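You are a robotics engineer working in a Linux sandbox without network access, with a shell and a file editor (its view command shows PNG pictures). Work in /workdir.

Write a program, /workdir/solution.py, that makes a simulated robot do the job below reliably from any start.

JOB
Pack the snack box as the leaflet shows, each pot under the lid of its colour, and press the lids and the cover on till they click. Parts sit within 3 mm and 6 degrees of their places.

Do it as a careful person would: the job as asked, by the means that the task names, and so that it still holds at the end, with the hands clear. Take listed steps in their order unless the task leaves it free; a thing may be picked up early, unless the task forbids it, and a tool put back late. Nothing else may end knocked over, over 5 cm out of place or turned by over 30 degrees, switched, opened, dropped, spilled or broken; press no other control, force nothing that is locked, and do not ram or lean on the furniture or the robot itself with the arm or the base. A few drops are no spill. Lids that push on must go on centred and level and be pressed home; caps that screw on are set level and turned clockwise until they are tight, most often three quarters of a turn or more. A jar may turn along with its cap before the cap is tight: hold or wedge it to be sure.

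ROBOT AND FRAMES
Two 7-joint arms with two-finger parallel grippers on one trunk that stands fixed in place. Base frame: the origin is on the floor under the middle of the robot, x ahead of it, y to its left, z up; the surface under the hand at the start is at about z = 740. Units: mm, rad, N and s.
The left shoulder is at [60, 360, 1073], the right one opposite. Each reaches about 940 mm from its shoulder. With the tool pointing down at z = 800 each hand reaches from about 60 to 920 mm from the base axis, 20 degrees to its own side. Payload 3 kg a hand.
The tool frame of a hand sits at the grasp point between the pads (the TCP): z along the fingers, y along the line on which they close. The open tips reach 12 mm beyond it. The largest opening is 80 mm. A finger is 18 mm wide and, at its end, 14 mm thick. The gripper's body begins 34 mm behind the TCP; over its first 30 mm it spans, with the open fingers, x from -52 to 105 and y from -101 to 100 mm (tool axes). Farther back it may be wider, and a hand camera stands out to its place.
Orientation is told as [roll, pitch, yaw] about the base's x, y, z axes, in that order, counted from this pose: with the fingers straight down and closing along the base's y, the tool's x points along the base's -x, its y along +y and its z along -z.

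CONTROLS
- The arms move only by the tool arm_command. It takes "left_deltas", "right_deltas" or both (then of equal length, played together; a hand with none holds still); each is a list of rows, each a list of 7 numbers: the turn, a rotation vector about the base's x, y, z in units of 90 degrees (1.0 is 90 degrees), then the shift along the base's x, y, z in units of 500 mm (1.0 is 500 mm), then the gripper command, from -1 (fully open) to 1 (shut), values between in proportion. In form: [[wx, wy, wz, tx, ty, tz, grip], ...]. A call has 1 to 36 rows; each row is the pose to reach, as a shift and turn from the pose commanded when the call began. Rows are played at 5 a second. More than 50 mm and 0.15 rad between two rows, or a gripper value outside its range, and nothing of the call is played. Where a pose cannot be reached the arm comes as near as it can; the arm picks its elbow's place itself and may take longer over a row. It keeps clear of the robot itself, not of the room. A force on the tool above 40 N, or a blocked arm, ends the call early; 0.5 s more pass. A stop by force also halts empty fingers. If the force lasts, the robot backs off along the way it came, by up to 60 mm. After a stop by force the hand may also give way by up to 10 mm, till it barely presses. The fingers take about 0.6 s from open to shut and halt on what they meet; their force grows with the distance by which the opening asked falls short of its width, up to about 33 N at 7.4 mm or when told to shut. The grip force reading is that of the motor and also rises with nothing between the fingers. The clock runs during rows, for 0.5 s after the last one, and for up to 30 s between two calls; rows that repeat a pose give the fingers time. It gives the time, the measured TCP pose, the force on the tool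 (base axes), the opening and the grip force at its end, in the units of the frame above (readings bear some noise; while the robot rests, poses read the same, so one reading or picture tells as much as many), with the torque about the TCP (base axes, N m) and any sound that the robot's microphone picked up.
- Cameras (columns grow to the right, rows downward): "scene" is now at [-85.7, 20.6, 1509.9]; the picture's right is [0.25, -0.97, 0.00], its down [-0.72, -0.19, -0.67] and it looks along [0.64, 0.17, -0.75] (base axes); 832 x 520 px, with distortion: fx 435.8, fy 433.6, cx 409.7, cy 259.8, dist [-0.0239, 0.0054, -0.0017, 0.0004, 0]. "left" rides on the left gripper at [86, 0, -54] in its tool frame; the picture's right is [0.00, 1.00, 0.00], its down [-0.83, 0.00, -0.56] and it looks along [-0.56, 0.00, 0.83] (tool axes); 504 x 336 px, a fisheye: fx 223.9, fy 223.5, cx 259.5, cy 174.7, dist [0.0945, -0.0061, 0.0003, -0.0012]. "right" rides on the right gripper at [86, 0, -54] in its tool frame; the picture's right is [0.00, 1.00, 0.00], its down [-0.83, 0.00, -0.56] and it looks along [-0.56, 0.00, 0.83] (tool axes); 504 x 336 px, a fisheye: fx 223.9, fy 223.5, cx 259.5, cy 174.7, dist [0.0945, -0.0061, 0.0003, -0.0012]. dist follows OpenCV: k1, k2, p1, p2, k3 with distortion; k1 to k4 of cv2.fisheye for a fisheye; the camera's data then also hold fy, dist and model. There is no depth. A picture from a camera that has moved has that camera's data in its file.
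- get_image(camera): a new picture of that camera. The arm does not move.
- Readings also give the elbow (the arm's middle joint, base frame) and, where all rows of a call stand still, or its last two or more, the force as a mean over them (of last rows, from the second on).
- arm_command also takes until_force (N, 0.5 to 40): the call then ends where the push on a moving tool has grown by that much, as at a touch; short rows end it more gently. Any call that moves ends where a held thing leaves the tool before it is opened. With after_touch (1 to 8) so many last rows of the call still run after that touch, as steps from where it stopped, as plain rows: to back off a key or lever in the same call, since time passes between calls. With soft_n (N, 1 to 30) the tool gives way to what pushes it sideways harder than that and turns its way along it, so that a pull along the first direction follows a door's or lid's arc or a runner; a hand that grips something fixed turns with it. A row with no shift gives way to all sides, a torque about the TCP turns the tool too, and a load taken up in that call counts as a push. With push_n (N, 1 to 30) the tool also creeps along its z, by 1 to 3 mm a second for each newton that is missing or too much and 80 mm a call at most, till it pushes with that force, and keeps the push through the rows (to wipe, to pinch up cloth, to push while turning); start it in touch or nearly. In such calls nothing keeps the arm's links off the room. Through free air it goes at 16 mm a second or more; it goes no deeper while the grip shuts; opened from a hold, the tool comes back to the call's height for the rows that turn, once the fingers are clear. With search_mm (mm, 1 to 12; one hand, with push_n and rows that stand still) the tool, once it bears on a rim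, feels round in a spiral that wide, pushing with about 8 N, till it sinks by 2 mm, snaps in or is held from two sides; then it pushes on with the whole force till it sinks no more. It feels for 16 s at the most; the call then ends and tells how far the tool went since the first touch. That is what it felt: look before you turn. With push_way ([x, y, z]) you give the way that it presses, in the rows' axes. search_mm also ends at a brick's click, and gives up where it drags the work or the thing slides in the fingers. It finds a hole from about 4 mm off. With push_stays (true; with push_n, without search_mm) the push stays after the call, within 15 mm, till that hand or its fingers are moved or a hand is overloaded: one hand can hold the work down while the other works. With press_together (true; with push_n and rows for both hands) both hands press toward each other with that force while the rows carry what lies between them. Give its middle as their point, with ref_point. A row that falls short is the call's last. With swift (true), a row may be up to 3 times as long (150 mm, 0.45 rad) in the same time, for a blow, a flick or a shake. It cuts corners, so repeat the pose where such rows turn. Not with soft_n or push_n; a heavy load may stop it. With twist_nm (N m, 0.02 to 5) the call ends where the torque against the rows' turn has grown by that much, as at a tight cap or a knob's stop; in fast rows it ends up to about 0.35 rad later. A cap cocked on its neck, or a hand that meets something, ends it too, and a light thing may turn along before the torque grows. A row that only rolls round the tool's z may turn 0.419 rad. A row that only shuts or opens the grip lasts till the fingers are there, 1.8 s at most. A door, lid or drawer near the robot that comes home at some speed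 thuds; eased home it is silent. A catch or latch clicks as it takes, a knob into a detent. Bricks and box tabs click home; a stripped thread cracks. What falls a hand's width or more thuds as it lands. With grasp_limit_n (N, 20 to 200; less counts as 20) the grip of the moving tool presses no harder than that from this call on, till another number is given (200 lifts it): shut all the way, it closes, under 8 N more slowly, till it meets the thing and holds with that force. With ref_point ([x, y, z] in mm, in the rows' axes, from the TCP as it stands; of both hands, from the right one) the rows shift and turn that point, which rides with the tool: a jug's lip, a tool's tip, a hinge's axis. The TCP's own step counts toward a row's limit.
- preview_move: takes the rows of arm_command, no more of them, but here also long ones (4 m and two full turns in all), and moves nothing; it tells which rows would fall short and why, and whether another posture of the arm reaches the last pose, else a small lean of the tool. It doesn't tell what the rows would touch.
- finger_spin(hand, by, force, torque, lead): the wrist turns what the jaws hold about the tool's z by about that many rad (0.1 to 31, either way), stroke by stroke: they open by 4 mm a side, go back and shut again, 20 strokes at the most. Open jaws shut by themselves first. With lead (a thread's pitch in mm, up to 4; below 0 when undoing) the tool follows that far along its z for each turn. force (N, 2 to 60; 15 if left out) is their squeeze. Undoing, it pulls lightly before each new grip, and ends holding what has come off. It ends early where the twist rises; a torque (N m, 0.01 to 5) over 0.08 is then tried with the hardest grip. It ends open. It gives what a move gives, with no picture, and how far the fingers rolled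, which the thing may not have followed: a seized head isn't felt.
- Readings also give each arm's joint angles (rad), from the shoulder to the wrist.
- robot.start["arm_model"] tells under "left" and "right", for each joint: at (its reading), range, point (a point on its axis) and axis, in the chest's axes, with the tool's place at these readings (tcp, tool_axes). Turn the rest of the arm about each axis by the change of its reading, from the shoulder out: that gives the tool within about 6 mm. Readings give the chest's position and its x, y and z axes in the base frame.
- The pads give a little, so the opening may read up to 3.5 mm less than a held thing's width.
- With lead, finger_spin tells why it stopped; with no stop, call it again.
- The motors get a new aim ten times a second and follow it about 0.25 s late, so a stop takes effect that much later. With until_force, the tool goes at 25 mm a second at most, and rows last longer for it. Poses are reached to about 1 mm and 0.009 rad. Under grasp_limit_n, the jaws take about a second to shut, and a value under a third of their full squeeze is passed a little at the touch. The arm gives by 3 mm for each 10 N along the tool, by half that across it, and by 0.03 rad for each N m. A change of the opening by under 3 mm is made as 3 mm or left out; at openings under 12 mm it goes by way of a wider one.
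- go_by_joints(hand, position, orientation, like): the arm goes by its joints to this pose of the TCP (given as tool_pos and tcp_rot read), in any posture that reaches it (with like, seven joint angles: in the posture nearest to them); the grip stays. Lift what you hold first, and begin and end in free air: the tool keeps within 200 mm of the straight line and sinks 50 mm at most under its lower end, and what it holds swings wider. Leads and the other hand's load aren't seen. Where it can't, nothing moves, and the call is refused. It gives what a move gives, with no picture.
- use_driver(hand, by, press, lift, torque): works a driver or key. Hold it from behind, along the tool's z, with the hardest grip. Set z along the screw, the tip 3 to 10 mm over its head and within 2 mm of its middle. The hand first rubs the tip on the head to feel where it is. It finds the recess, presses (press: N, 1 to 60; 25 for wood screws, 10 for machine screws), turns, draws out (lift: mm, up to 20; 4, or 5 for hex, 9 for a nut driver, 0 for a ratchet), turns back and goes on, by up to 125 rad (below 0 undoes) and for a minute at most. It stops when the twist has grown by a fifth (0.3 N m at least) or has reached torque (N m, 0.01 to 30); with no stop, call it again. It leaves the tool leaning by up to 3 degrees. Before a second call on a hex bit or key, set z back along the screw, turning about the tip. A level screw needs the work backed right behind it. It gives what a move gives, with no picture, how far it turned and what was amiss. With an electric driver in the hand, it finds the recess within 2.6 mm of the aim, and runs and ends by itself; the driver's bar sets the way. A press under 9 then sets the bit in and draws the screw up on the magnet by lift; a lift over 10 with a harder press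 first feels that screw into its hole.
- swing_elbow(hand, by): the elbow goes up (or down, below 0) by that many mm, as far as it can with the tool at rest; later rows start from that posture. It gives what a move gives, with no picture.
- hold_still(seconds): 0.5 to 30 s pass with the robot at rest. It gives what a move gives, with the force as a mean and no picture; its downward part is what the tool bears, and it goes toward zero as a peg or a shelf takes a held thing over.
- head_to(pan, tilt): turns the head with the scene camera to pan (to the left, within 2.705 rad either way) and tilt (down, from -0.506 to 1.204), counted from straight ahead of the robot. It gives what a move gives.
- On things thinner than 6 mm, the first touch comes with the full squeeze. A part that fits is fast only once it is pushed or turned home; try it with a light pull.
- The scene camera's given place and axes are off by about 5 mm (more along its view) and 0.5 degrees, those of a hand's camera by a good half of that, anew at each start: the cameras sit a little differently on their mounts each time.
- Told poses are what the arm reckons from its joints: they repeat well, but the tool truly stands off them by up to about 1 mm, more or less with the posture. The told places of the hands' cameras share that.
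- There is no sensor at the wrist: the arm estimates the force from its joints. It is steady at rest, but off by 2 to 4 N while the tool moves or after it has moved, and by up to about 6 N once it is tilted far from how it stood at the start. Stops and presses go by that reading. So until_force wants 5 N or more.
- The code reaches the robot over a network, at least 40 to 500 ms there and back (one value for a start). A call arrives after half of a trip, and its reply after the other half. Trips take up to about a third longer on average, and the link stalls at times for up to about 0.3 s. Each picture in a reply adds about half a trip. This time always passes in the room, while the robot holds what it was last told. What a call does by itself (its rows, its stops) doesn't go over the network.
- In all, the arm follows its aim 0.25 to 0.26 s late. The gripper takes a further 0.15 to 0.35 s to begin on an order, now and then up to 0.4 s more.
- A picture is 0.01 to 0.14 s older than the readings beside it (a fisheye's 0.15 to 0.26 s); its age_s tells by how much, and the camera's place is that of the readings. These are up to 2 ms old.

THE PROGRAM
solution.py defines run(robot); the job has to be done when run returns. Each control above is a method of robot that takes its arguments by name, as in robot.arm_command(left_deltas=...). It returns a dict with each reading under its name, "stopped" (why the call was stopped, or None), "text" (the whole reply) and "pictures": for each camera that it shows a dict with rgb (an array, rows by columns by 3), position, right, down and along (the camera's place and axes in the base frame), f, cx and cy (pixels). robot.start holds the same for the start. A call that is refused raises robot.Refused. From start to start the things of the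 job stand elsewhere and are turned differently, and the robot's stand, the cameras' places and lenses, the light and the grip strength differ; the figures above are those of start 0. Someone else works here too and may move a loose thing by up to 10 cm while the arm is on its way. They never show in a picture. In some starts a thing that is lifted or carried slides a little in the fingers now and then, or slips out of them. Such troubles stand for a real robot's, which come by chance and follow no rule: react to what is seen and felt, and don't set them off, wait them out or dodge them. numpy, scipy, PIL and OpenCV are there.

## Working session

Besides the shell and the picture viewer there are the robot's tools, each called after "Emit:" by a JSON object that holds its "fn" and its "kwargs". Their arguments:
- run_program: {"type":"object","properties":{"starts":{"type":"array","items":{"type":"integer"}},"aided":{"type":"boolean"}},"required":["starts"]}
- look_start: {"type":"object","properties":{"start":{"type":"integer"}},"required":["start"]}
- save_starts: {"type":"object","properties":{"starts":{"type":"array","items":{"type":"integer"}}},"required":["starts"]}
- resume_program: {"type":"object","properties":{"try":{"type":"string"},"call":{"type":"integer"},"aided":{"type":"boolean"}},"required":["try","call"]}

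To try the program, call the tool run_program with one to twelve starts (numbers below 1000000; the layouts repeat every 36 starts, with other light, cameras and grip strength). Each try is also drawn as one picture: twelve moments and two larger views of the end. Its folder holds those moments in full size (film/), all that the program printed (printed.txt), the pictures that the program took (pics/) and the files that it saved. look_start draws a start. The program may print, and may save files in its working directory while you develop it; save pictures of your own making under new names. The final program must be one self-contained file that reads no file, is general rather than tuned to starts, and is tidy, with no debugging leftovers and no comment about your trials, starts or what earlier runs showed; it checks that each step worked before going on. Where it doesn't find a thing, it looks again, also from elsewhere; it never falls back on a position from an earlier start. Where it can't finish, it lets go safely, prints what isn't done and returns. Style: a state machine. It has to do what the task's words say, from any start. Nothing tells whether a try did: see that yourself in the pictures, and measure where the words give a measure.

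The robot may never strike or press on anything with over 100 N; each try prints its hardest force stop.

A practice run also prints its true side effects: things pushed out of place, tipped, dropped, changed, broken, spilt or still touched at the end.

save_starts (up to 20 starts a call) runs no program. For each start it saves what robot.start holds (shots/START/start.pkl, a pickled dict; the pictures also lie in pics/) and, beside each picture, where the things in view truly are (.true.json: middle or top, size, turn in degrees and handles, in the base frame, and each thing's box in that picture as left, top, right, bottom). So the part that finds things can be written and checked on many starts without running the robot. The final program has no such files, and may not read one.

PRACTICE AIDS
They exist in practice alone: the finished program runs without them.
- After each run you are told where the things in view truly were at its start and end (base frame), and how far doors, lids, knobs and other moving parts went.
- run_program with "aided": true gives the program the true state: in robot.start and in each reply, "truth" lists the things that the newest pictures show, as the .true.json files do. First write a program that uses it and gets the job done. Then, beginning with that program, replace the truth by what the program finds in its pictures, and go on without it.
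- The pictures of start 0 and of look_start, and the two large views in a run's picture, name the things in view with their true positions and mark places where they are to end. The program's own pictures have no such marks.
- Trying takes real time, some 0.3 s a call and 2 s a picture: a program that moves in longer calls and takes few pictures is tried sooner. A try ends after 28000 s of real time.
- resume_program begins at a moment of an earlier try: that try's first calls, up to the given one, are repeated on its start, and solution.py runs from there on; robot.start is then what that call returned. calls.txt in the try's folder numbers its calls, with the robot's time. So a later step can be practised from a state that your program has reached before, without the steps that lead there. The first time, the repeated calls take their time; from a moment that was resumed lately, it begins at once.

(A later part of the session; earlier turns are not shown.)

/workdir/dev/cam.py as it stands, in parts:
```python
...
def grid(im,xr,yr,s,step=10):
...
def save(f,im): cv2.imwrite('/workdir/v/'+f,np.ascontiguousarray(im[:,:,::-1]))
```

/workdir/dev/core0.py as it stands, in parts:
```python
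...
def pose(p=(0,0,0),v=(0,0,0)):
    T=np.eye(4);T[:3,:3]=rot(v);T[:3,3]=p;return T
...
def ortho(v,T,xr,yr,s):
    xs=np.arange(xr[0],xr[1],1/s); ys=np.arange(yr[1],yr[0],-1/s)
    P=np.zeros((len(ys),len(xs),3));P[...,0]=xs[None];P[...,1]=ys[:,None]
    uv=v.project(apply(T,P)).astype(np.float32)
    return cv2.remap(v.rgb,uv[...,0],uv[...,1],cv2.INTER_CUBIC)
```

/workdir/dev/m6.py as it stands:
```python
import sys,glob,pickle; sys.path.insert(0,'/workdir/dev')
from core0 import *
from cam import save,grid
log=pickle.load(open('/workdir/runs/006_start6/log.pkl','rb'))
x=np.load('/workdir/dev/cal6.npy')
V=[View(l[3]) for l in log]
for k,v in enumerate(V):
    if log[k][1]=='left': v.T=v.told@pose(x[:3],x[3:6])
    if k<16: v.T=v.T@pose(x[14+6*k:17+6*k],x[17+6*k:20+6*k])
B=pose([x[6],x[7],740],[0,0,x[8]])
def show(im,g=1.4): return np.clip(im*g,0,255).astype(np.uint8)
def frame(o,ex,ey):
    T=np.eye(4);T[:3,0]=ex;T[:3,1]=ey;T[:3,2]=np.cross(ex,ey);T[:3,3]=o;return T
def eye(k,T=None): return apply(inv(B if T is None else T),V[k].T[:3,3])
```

View /workdir/v/a.png

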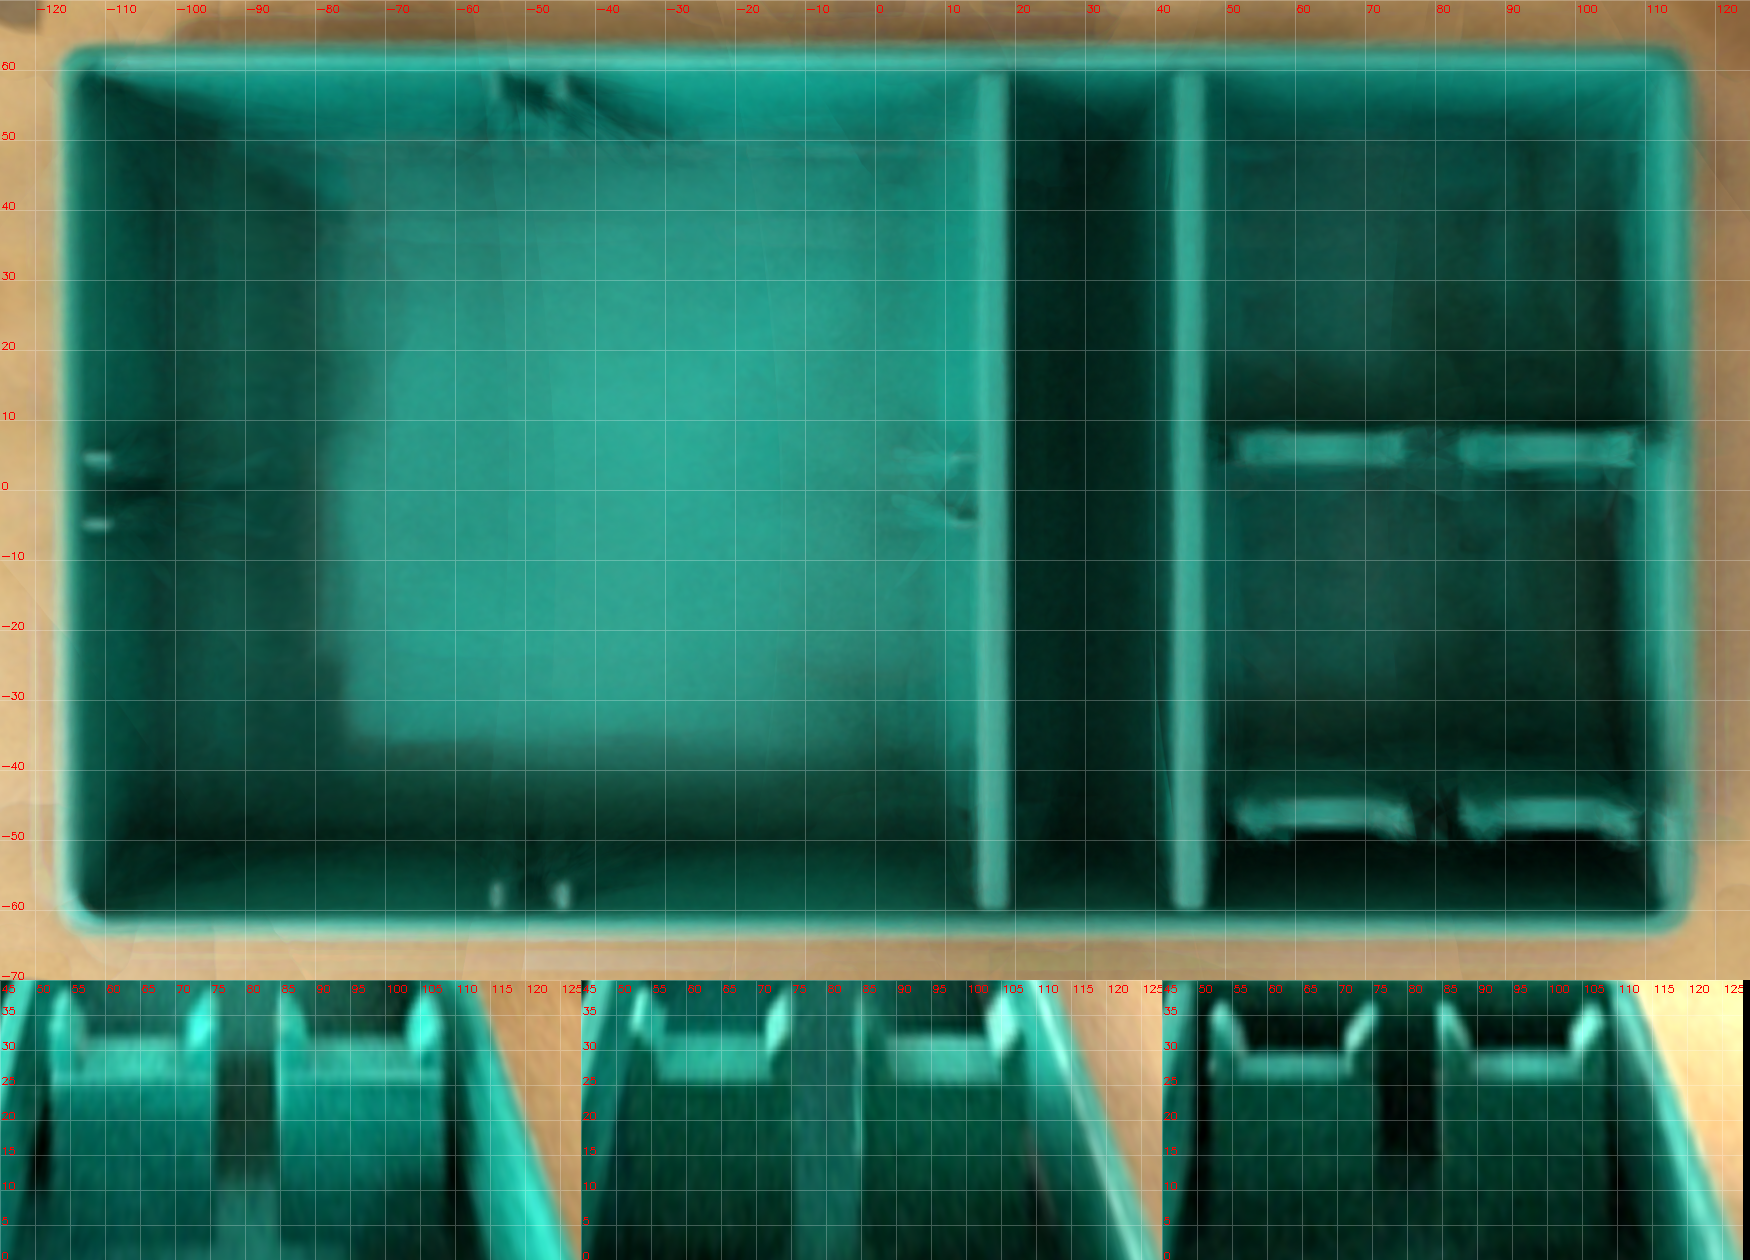

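```bash
cd /workdir && cat > dev/t.py <<'E'
import sys; sys.path.insert(0,'dev')
from m6 import *
print([(i,l[0]) for i,l in enumerate(log)][16:])
ims=[]
for k in [47,48,49,50]:
    L=log[k][2]; p=np.array(L['left_tool_pos'])
    xr=(-120,120);yr=(-25,165)
    ims.append(grid(show(ortho(V[k],frame(p,[1,0,0],[0,0,1]),xr,yr,3.8),1.2),xr,yr,3.8,10))
save('a.png',np.vstack([np.hstack(ims[:2]),np.hstack(ims[2:])]))
E
python3 dev/t.py
```

```text
[(16, 'side'), (17, 'side'), (18, 'div'), (19, 'div'), (20, 'div'), (21, 'div'), (22, 'orange toddler fork'), (23, 'orange toddler fork'), (24, 'orange toddler fork'), (25, 'orange toddler fork'), (26, 'green toddler spoon'), (27, 'green toddler spoon'), (28, 'green toddler spoon'), (29, 'green toddler spoon'), (30, 'ice pack'), (31, 'ice pack'), (32, 'ice pack'), (33, 'ice pack'), (34, 'snack box cover'), (35, 'snack box cover'), (36, 'snack box cover'), (37, 'snack box cover'), (38, 'red snack pot'), (39, 'red snack pot'), (40, 'purple pot lid'), (41, 'purple pot lid'), (42, 'grip'), (43, 'grip'), (44, 'grip'), (45, 'grip'), (46, 'grip'), (47, 'hand'), (48, 'hand'), (49, 'hand'), (50, 'hand')]
```

View /workdir/v/a.png

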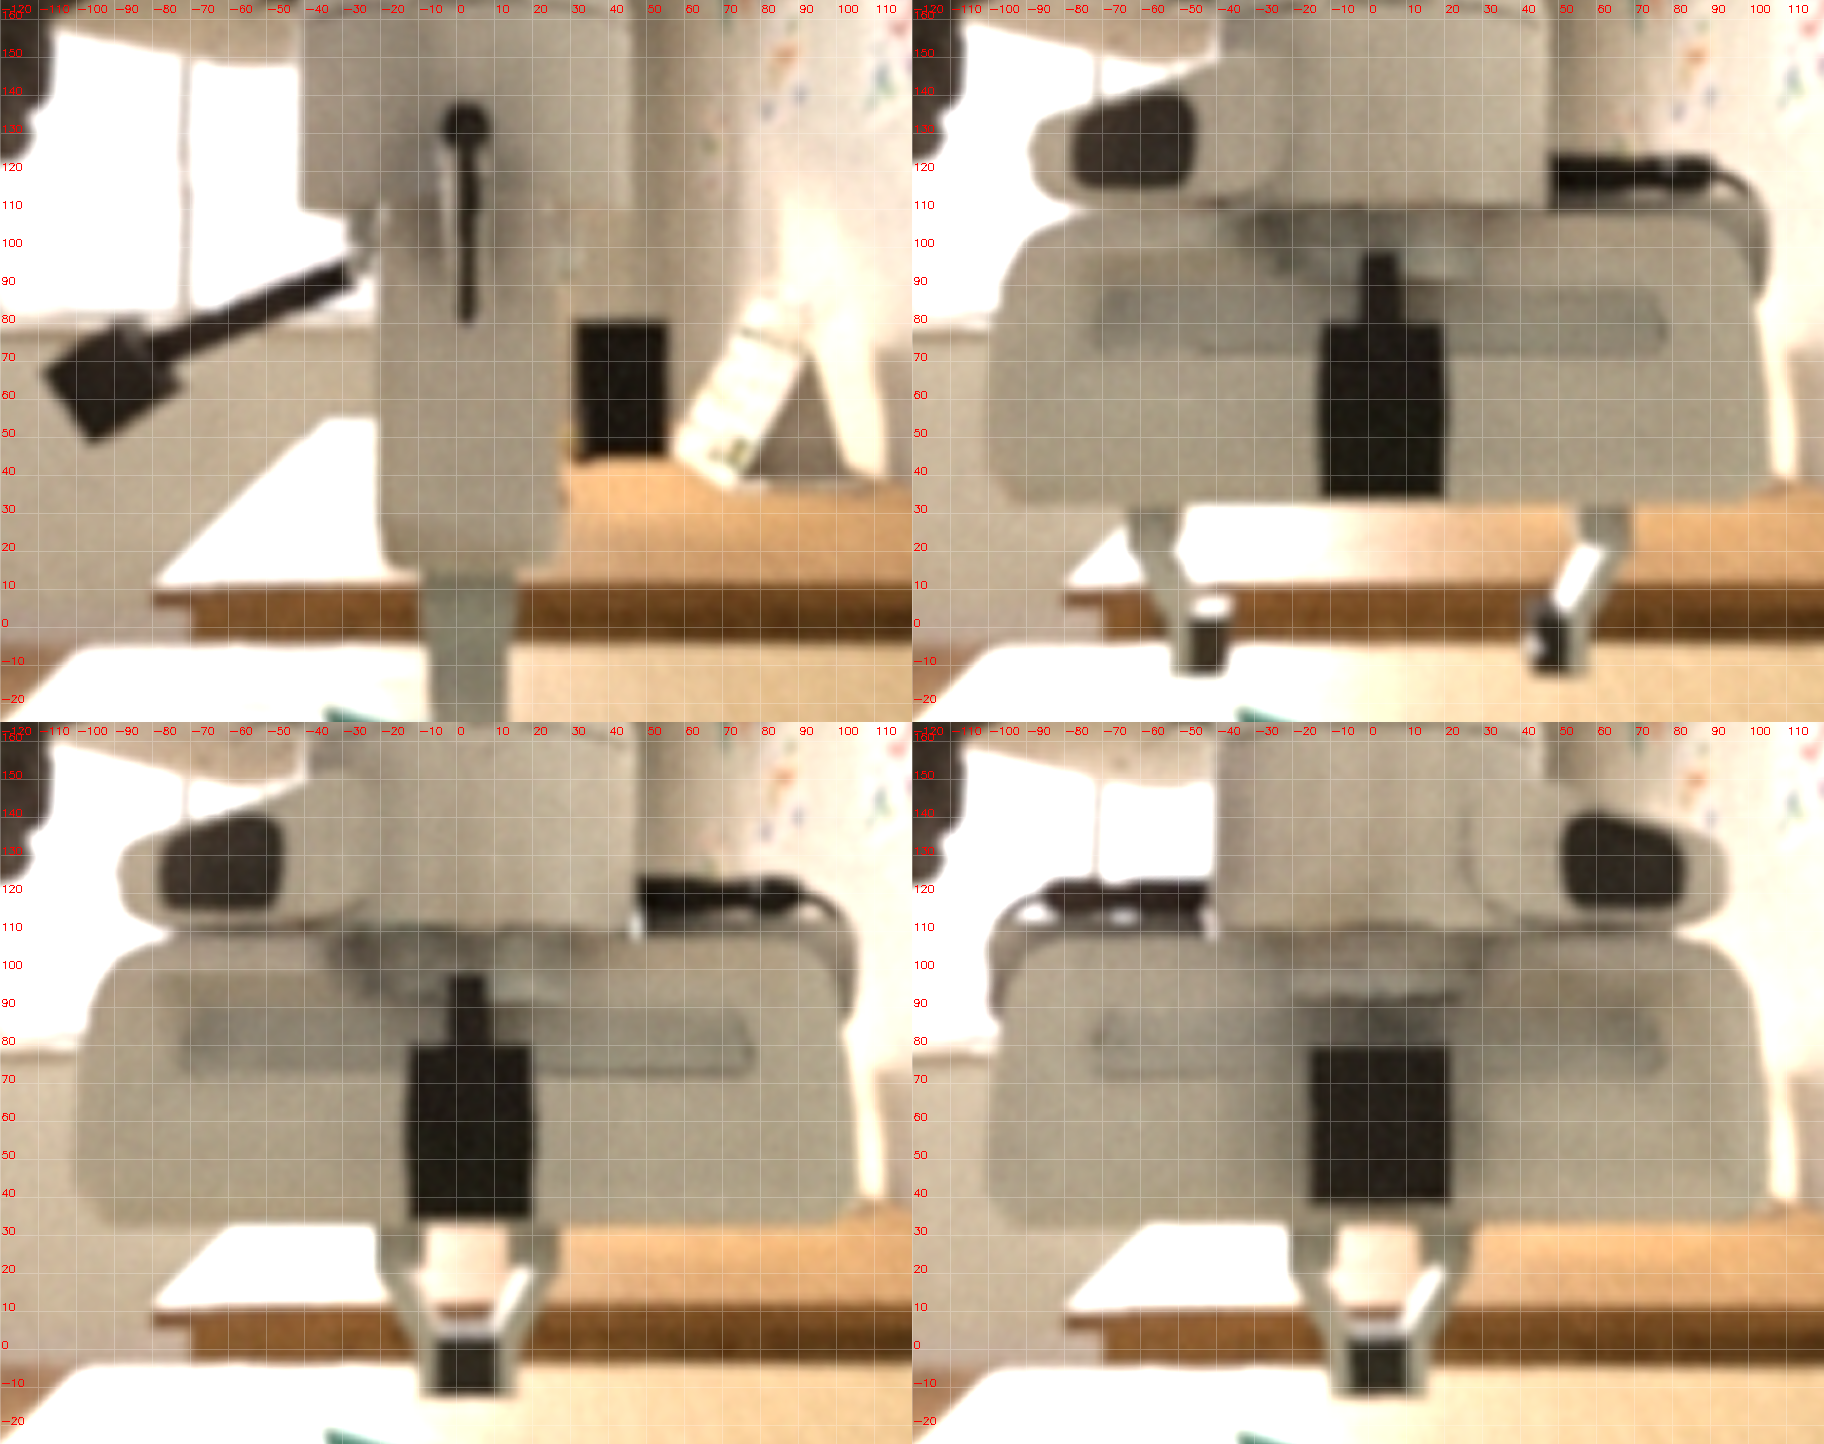

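```bash
cd /workdir && cat > dev/t.py <<'E'
import sys; sys.path.insert(0,'dev')
from m6 import *
d=np.radians
F=pose([657,109,740],[0,0,d(95)]); S=pose([667,330,740],[0,0,d(-23)]); I=pose([727,232,740],[0,0,d(100)]); C=pose([480,326,740],[0,0,d(-43)]); W=pose([654,3,740],[0,0,d(-85)])
def o(k,T,f,xr,yr,s,g=1.3,st=5): 
    print(k,eye(k,T).round(0)); return grid(show(ortho(V[k],T@f,xr,yr,s),g),xr,yr,s,st)
top=lambda z:frame([0,0,z],[0,1,0],[-1,0,0])
s=6.5
rows=[np.hstack([o(22,F,top(12),(-65,65),(-18,18),s),o(24,F,top(12),(-65,65),(-18,18),s)]),
np.hstack([o(26,S,top(12),(-65,65),(-18,18),s),o(28,S,top(12),(-65,65),(-18,18),s)]),
np.hstack([o(25,F,frame([7.5,0,0],[0,1,0],[0,0,1]),(-65,65),(-5,31),s),o(27,S,frame([-7.5,0,0],[0,1,0],[0,0,1]),(-65,65),(-5,31),s)]),
np.hstack([o(19,W,pose([0,0,34]),(-65,65),(-10,50),s),o(18,W,frame([0,-2,0],[1,0,0],[0,0,1]),(-65,65),(-10,50),s)]),
np.hstack([o(20,W,frame([-50,0,0],[0,1,0],[0,0,1]),(-40,90),(-10,50),s),o(33,I,frame([11,0,0],[0,1,0],[0,0,1]),(-65,65),(-5,55),s)])]
save('a.png',np.vstack(rows))
E
python3 dev/t.py
```

```text
22 [ -3.  24. 156.]
24 [ 23.   4. 157.]
26 [-24.  -3. 156.]
28 [ -3.  25. 156.]
25 [108.   3. 111.]
27 [-110.   -3.  111.]
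19 [  2. -10. 151.]
18 [  3. -55. 125.]
20 [-86.  21. 119.]
33 [110.   2. 128.]
```

View /workdir/v/a.png

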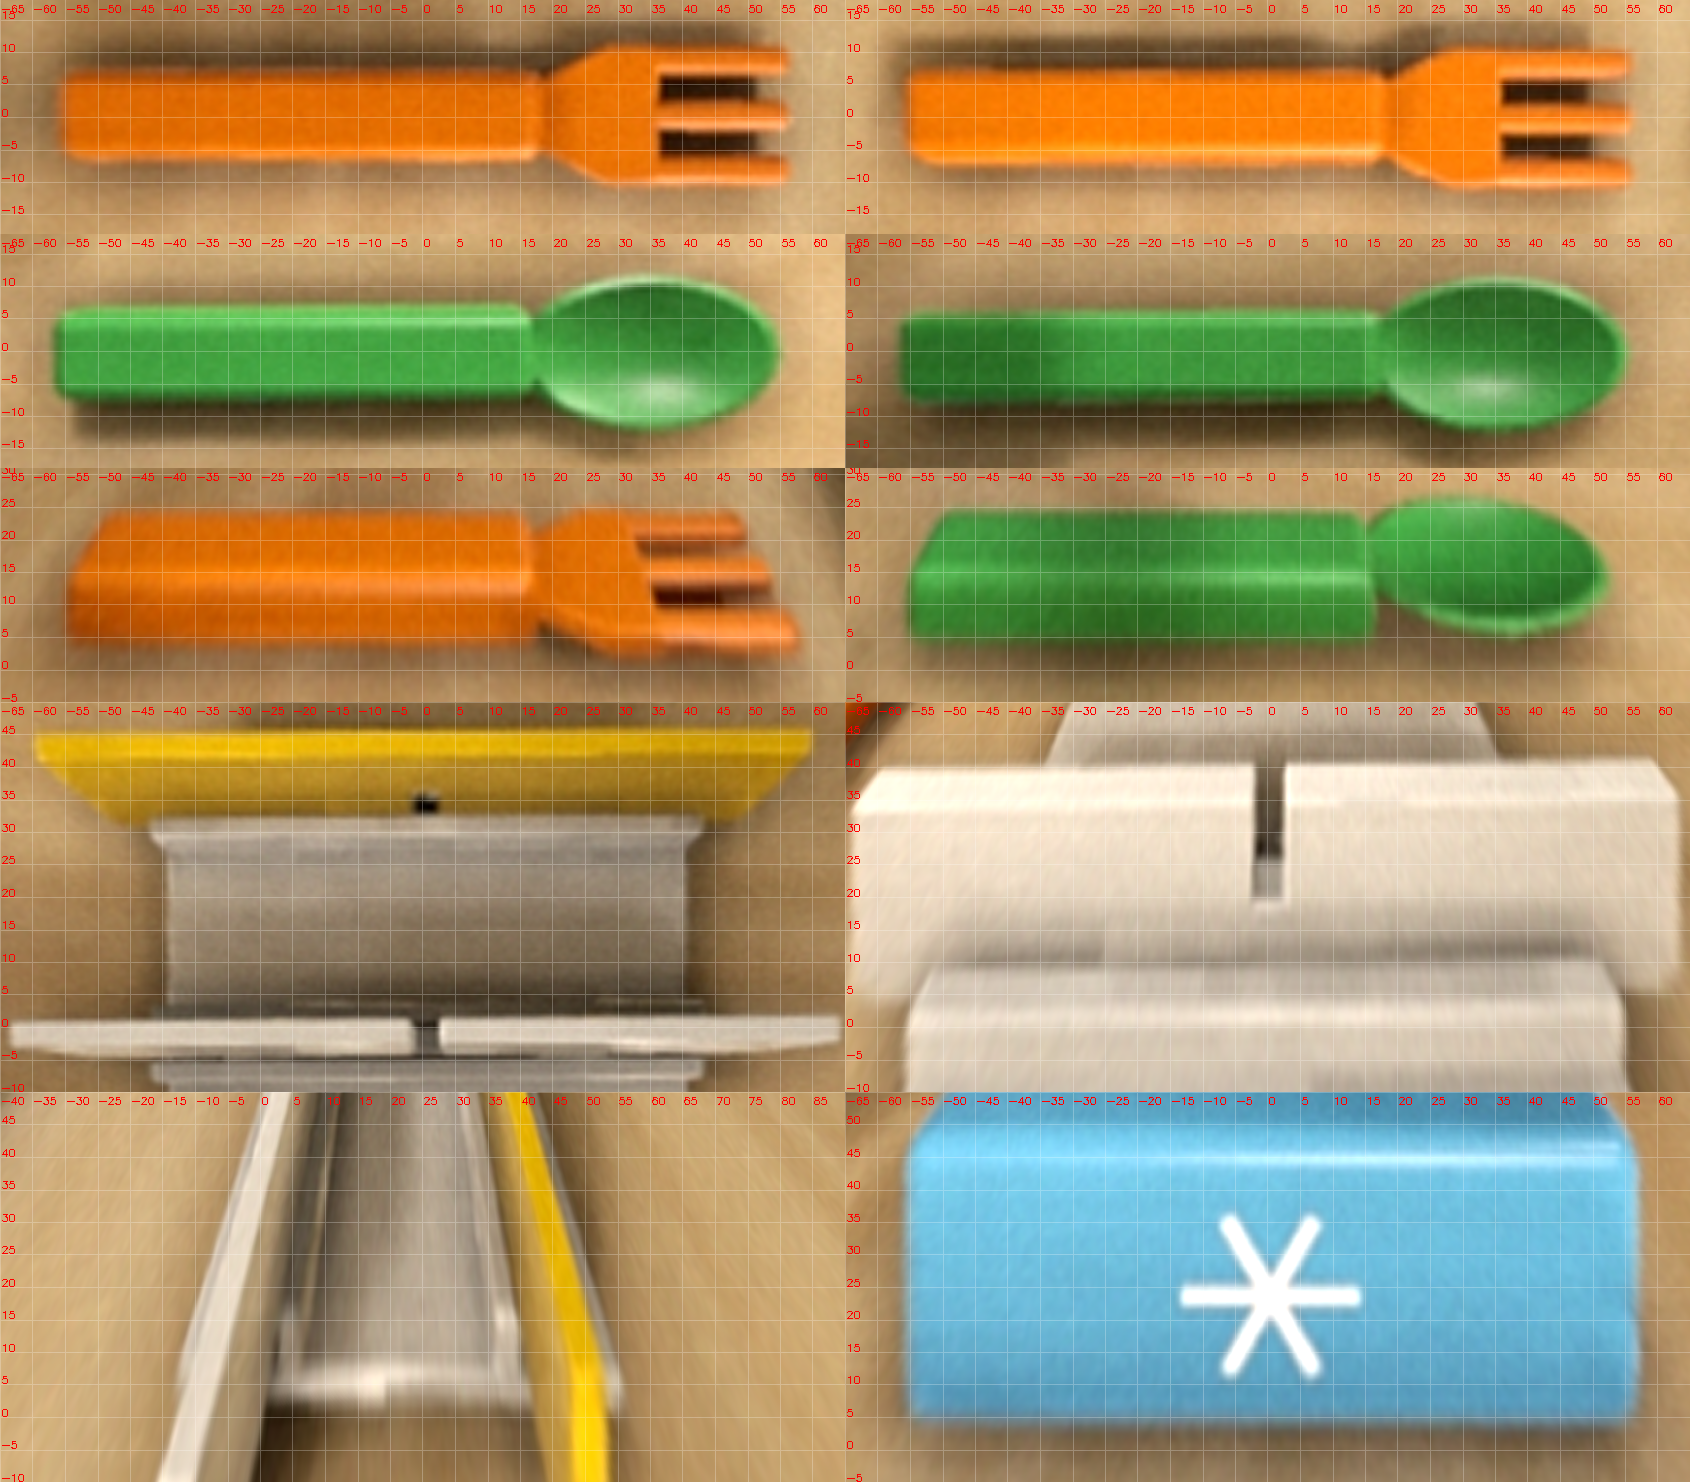

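```bash
cd /workdir && cat > dev/aid1.py <<'E'
import numpy as np, time, pickle
from scipy.spatial.transform import Rotation as Rot
def ori(yaw=0): return Rot.from_euler('z',yaw).as_matrix()
def wrap(a): return (a+np.pi)%(2*np.pi)-np.pi
SH={'left':np.array([60,360.]),'right':np.array([60,-360.])}
LIM={'left':(-3.45,1.88),'right':(-1.88,3.45)}
class Bot:
    def __init__(s,robot):
        s.r=robot; s.last=robot.start; s.w={'left':80,'right':80}; s.yaw={'left':0,'right':0}; s.T={}; s.upd(robot.start); s.log=[]
    def upd(s,L):
        for t in L.get('truth') or []: s.T[t['name']]=t
    def pose(s,h): return np.array(s.last[h+'_tool_pos'],float), Rot.from_euler('xyz',s.last[h+'_tcp_rot']).as_matrix()
    def move(s,h,p=None,yaw=None,w=None,step=40,hold=0,say=None,**kw):
        p0,Ra=s.pose(h)
        if w is not None: s.w[h]=w
        y0=s.yaw[h]; yaw=y0 if yaw is None else yaw
        still=p is None
        d=np.zeros(3) if still else np.array(p,float)-p0
        n=int(max(1,np.ceil(np.linalg.norm(d)/step),np.ceil(abs(yaw-y0)/0.135)))
        if n>33:
            s.move(h,p0+d/2,(y0+yaw)/2); return s.move(h,p,yaw,w,step,hold,say,**kw)
        rows=[list((0 if still else 1)*Rot.from_matrix(ori(y0+(yaw-y0)*k/n)@Ra.T).as_rotvec()/(np.pi/2))+list(d*(k/n)/500)+[1-s.w[h]/40] for k in range(1,n+1)]
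        if abs(yaw-y0)>3: 
            s.move(h,p0+d/2,(y0+yaw)/2); return s.move(h,p,yaw,w,step,hold,say,**kw)
        rows+=[rows[-1]]*hold
        L=s.last=s.r.arm_command(**{h+'_deltas':[[float(x) for x in r] for r in rows]},**kw); s.yaw[h]=yaw; s.upd(L)
        extra={k:v for k,v in L.items() if not k.startswith(('left_','right_','chest','head','left j','right j')) and k not in('t','text','truth','pictures','stopped')}
        if say or L['stopped'] or extra: print('  ',say,h,'t',L['t'],None if still else np.round(p,1),'->',L[h+'_tool_pos'],'F',L[h+'_contact_force'],'w',L[h+'_grip_width'],L[h+'_gripper_force'],'stop',L['stopped'],extra)
        return L
    def pic(s,h):
        L=s.r.get_image(camera=h); s.upd(L); s.log.append((h,{k:v for k,v in s.last.items() if k!='truth'},L['pictures'][h],L['truth'])); return L
    def rel(s,h,n,tag):
        t=s.T[n]; p,R=s.pose(h); print('   ',tag,n,'rel',(R.T@(np.array(t['centre'])-p)).round(1),'yaw',round(np.degrees(wrap(np.radians(t['yaw'])-s.yaw[h]))),'tilt',t['tilt'])
def legal(h,p,yaw):
    az=np.arctan2(*(p[:2]-SH[h])[::-1])
    if np.linalg.norm(p[:2]-SH[h])>795: return None
    for k in(0,-1,1):
        if LIM[h][0]<yaw+2*np.pi*k-az<LIM[h][1]: return yaw+2*np.pi*k
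def run(robot):
    b=Bot(robot)
    park={'left':[400,520,1000],'right':[400,-520,1000]}
    b.move('right',park['right']); b.move('left',park['left']); b.pic('scene')
    def fr(n):
        t=b.T[n]; return np.array(t['centre'][:2]+[t['foot_top_z'][0]]),np.radians(t['yaw'])
    def inbox(x,y,z):
        c,a=fr('teal snack box'); return c+ori(a)@[x,y,z],a
    jobs=[('white divider',(0,0,27),0,(-49,0,4),0,20,12,'sym'),('yellow divider',(16,0,27),0,(-49,0,4),np.pi/2,20,12,'sym'),
      ('ice pack',(0,0,44),np.pi/2,(31,0,4),0,45,30,'sym'),('green toddler spoon',(0,-16,14.5),np.pi/2,(64,0,28.5),0,40,18.5,'dir'),('orange toddler fork',(0,-16,14.5),np.pi/2,(96,0,28.5),0,40,18.5,'dir')]
    cells={'red':(-82,31,135),'green':(-16,31,52),'yellow':(-82,-31,45),'purple':(-16,-31,128)}
    jobs+=[(c+' snack pot',(0,0,47),0,(x,y,4),np.radians(a-90),76,59,'round') for c,(x,y,a) in cells.items()]
    jobs+=[(c+' pot lid',(0,0,14),0,(x,y,41),np.radians(a-90),76,61,'round') for c,(x,y,a) in cells.items()]
    jobs+=[('snack box cover',(0,0,72),0,(0,0,20),0,50,40,'sym')]
    cur=None
    for n,g,gy,dst,dy,wo,wr,kind in jobs:
        b.pic('scene')
        c,a=fr(n); q,qa=inbox(*dst); qa+=dy
        if 'lid' in n: q[:2]=fr(n.replace('pot lid','snack pot'))[0][:2]
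        best=None
        for h in SH:
            for f1 in (0,np.pi):
                for f2 in ((0,np.pi) if kind!='dir' else (0,)):
                    if kind=='round': a=-f1
                    p1=c+ori(a)@g; p2=q+ori(qa+f2)@g
                    y1=legal(h,p1,wrap(a+gy+f1)); y2=legal(h,p2,wrap(qa+f2+gy+f1))
                    if y1 is None or y2 is None: continue
                    cost=abs(y1)+abs(y2)+(np.linalg.norm(p1[:2]-SH[h])+np.linalg.norm(p2[:2]-SH[h]))/100
                    if best is None or cost<best[0]: best=(cost,h,p1,y1,p2,y2)
        if best is None or ('lid' in n and np.linalg.norm(q[:2]-inbox(*dst)[0][:2])>10): print('skip',n); continue
        _,h,p1,y1,p2,y2=best
        print(n,h)
        if cur and cur!=h: b.move(cur,park[cur],0)
        cur=h
        b.move(h,[*p1[:2],p1[2]+70],y1,wo); b.pic(h)
        if np.linalg.norm(fr(n)[0]-c)>2:
            print('MOVED',n,c,fr(n)); p1=fr(n)[0]+ori(a)@g;  b.move(h,[*p1[:2],p1[2]+70],y1,wo)
        b.move(h,p1+[0,0,8],y1,step=20); b.move(h,p1,y1,step=4,hold=1)
        b.move(h,w=0,hold=5,say='grip'); b.pic(h); b.rel(h,n,'gripped')
        b.move(h,p1+[0,0,20],step=5); b.rel(h,n,'up20')
        b.move(h,[*p1[:2],p1[2]+80],step=20,say='lift'); b.rel(h,n,'up80')
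        b.move(h,[*p2[:2],p1[2]+80],y2,say='carry'); b.rel(h,n,'carried')
        up=34 if dst[2]<5 else 16
        b.move(h,p2+[0,0,up],y2,step=15,hold=2); b.pic(h); b.rel(h,n,'above')
        if b.last[h+'_grip_width']<1: print('LOST'); b.move(h,p2+[0,0,100],w=80); continue
        if 'cover' in n: p2=p2-[0,0,8]
        b.move(h,p2+[0,0,-2],y2,step=4,until_force=8,say='insert'); b.pic(h); b.rel(h,n,'in')
        if 'cover' in n:
            for f in (10,20,30): b.move(h,hold=7,push_n=f,say='push%d'%f); b.rel(h,n,'pushed')
        b.move(h,w=wr,hold=4,say='open')
        p,_=b.pose(h); b.move(h,p+[0,0,30],step=8,say='away')
        if 'lid' in n:
            print('   ',b.T[n]); b.pic(h)
            b.move(h,w=0,hold=4); b.move(h,[*p2[:2],798],step=4,until_force=6,say='touch')
            for f in (10,20,30): b.move(h,hold=7,push_n=f,say='push%d'%f); print('   ',b.T[n]['foot_top_z'])
        p,_=b.pose(h); b.move(h,[*p[:2],900],step=20); b.pic(h)
        c,a=fr(n); bc,ba=fr('teal snack box'); print('  RESULT',n,(ori(ba).T@(c-bc)).round(1),'yaw',round(np.degrees(wrap(a-ba))),'tilt',b.T[n]['tilt'],'box',bc,np.degrees(ba))
    pickle.dump(b.log,open('log.pkl','wb'))
E
cp dev/aid1.py solution.py
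```

```text
(no output)
```

Emit:
{"fn": "run_program", "kwargs": {"starts": [11], "aided": true}}

```text
start 11: the program ran to its end; ended at 362 s after 257 calls; force stops 0; side effects: none; picture: runs/007_start11/film.png
truly, at the start (base frame, mm): teal snack box middle [493.0, -20.0, 757.0], turned 143.0 degrees; white divider middle [690.0, 49.0, 759.0], turned -91.0 degrees; yellow divider middle [734.0, 48.0, 759.0], turned -91.0 degrees; ice pack middle [684.0, 169.0, 763.0], turned 90.0 degrees; green toddler spoon middle [641.0, 351.0, 746.0], turned 4.0 degrees; orange toddler fork middle [809.0, 327.0, 746.0], turned -50.0 degrees; red snack pot middle [515.0, -456.0, 762.0], turned -25.0 degrees; green snack pot middle [599.0, -201.0, 762.0], turned 72.0 degrees; yellow snack pot middle [768.0, -234.0, 762.0], turned 118.0 degrees; purple snack pot middle [458.0, -316.0, 762.0], turned 145.0 degrees; red pot lid middle [659.0, -433.0, 745.0], turned -30.0 degrees; green pot lid middle [695.0, -81.0, 745.0], turned -51.0 degrees; yellow pot lid middle [761.0, -400.0, 745.0], turned -150.0 degrees; purple pot lid middle [622.0, -330.0, 745.0], turned 80.0 degrees; snack box cover middle [432.0, 322.0, 776.0], turned 155.0 degrees; small drainer middle [712.0, 48.0, 746.0], turned -91.0 degrees
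truly, at the end (base frame, mm): teal snack box middle [497.0, -21.0, 757.0], turned 143.0 degrees; white divider middle [536.0, -50.0, 759.0], turned 143.0 degrees; yellow divider middle [536.0, -50.0, 759.0], turned -127.0 degrees; ice pack middle [472.0, -3.0, 767.0], turned 143.0 degrees; green toddler spoon middle [447.0, 18.0, 774.0], turned 143.0 degrees; orange toddler fork middle [420.0, 37.0, 774.0], turned 143.0 degrees; red snack pot middle [547.0, -93.0, 766.0], turned -18.0 degrees; green snack pot middle [492.0, -55.0, 766.0], turned 173.0 degrees; yellow snack pot middle [755.0, -305.0, 762.0], turned 114.0 degrees; purple snack pot middle [529.0, -6.0, 766.0], turned 147.0 degrees; red pot lid middle [547.0, -93.0, 786.0], turned -22.0 degrees; green pot lid middle [492.0, -55.0, 786.0], turned 51.0 degrees; yellow pot lid middle [761.0, -400.0, 745.0], turned -150.0 degrees; purple pot lid middle [529.0, -6.0, 786.0], turned 81.0 degrees; snack box cover middle [497.0, -21.0, 795.0], turned 143.0 degrees; small drainer middle [712.0, 48.0, 746.0], turned -91.0 degrees
d by as much as was asked; the commanded pose now lies on the row's line, as far along as the tool got"}
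   push10 right t 322.3 None -> [528.1, -5.1, 805.0] F [-0.1, -0.5, 9.2] w 0.0 27.9 stop None {}
    [782.0, 793.0]
   push20 right t 324.5 None -> [528.4, -4.9, 803.7] F [-2.6, -2.4, 20.6] w 0.0 28.2 stop None {'heard': 'snap'}
    [781.0, 792.0]
   push30 right t 326.7 None -> [529.4, -4.1, 803.6] F [-2.9, -2.4, 28.3] w 0.0 28.0 stop None {}
    [781.0, 791.0]
  RESULT purple pot lid [-16.5 -31.2  41. ] yaw -62 tilt 0 box [496. -20. 740.] 143.0
snack box cover left
   grip left t 340.0 None -> [431.7, 322.3, 812.3] F [0.0, -0.2, 0.8] w 17.7 36.1 stop None {}
    gripped snack box cover rel [  0.4  -0.2 -35.3] yaw -180 tilt 0
    up20 snack box cover rel [  1.    0.1 -35.1] yaw -180 tilt 0
   lift left t 342.8 [432. 322. 892.] -> [432.1, 321.5, 891.8] F [-0.5, 0.2, -1.7] w 17.7 36.2 stop None {}
    up80 snack box cover rel [  1.1  -0.1 -35.8] yaw -180 tilt 0
   carry left t 345.2 [496. -20. 892.] -> [496.3, -19.4, 892.1] F [-0.6, -0.5, -2.3] w 17.7 36.3 stop None {}
    carried snack box cover rel [  1.1   0.1 -36.1] yaw 180 tilt 0
    above snack box cover rel [  1.4   0.3 -35.8] yaw 180 tilt 0
   insert left t 348.9 [496. -20. 822.] -> [496.0, -20.3, 831.5] F [0.6, -0.4, 0.1] w 17.7 36.0 stop stopped in row 7 (left hand): the force on the tool changed by as much as was asked; the commanded pose now lies on the row's line, as far along as the tool got {'stopped in row 7 (left hand)': "the force on the tool changed by as much as was asked; the commanded pose now lies on the row's line, as far along as the tool got"}
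    in snack box cover rel [  1.2   0.  -35.5] yaw 180 tilt 0
   push10 left t 351.3 None -> [496.2, -20.5, 831.3] F [-2.0, 1.6, 8.8] w 17.7 36.3 stop None {}
    pushed snack box cover rel [  0.9   0.1 -35.3] yaw 180 tilt 0
   push20 left t 353.5 None -> [496.5, -20.6, 831.1] F [-3.9, 2.2, 19.0] w 17.7 35.6 stop None {}
    pushed snack box cover rel [  0.6  -0.  -36.1] yaw 180 tilt 0
   push30 left t 355.7 None -> [496.3, -20.5, 830.1] F [-7.8, 7.3, 28.9] w 17.7 35.6 stop None {'heard': 'snap'}
    pushed snack box cover rel [  0.7  -0.  -35.1] yaw 180 tilt 0
   open left t 359.0 None -> [496.3, -20.4, 830.2] F [0.4, -0.7, -0.3] w 39.7 0.0 stop None {}
   away left t 360.4 [496.3 -20.4 860.2] -> [495.5, -20.2, 846.6] F [0.0, 1.1, -0.6] w 39.7 0.0 stop None {}
  RESULT snack box cover [ 0.  0. 18.] yaw 0 tilt 0 box [497. -21. 740.] 143.0
```

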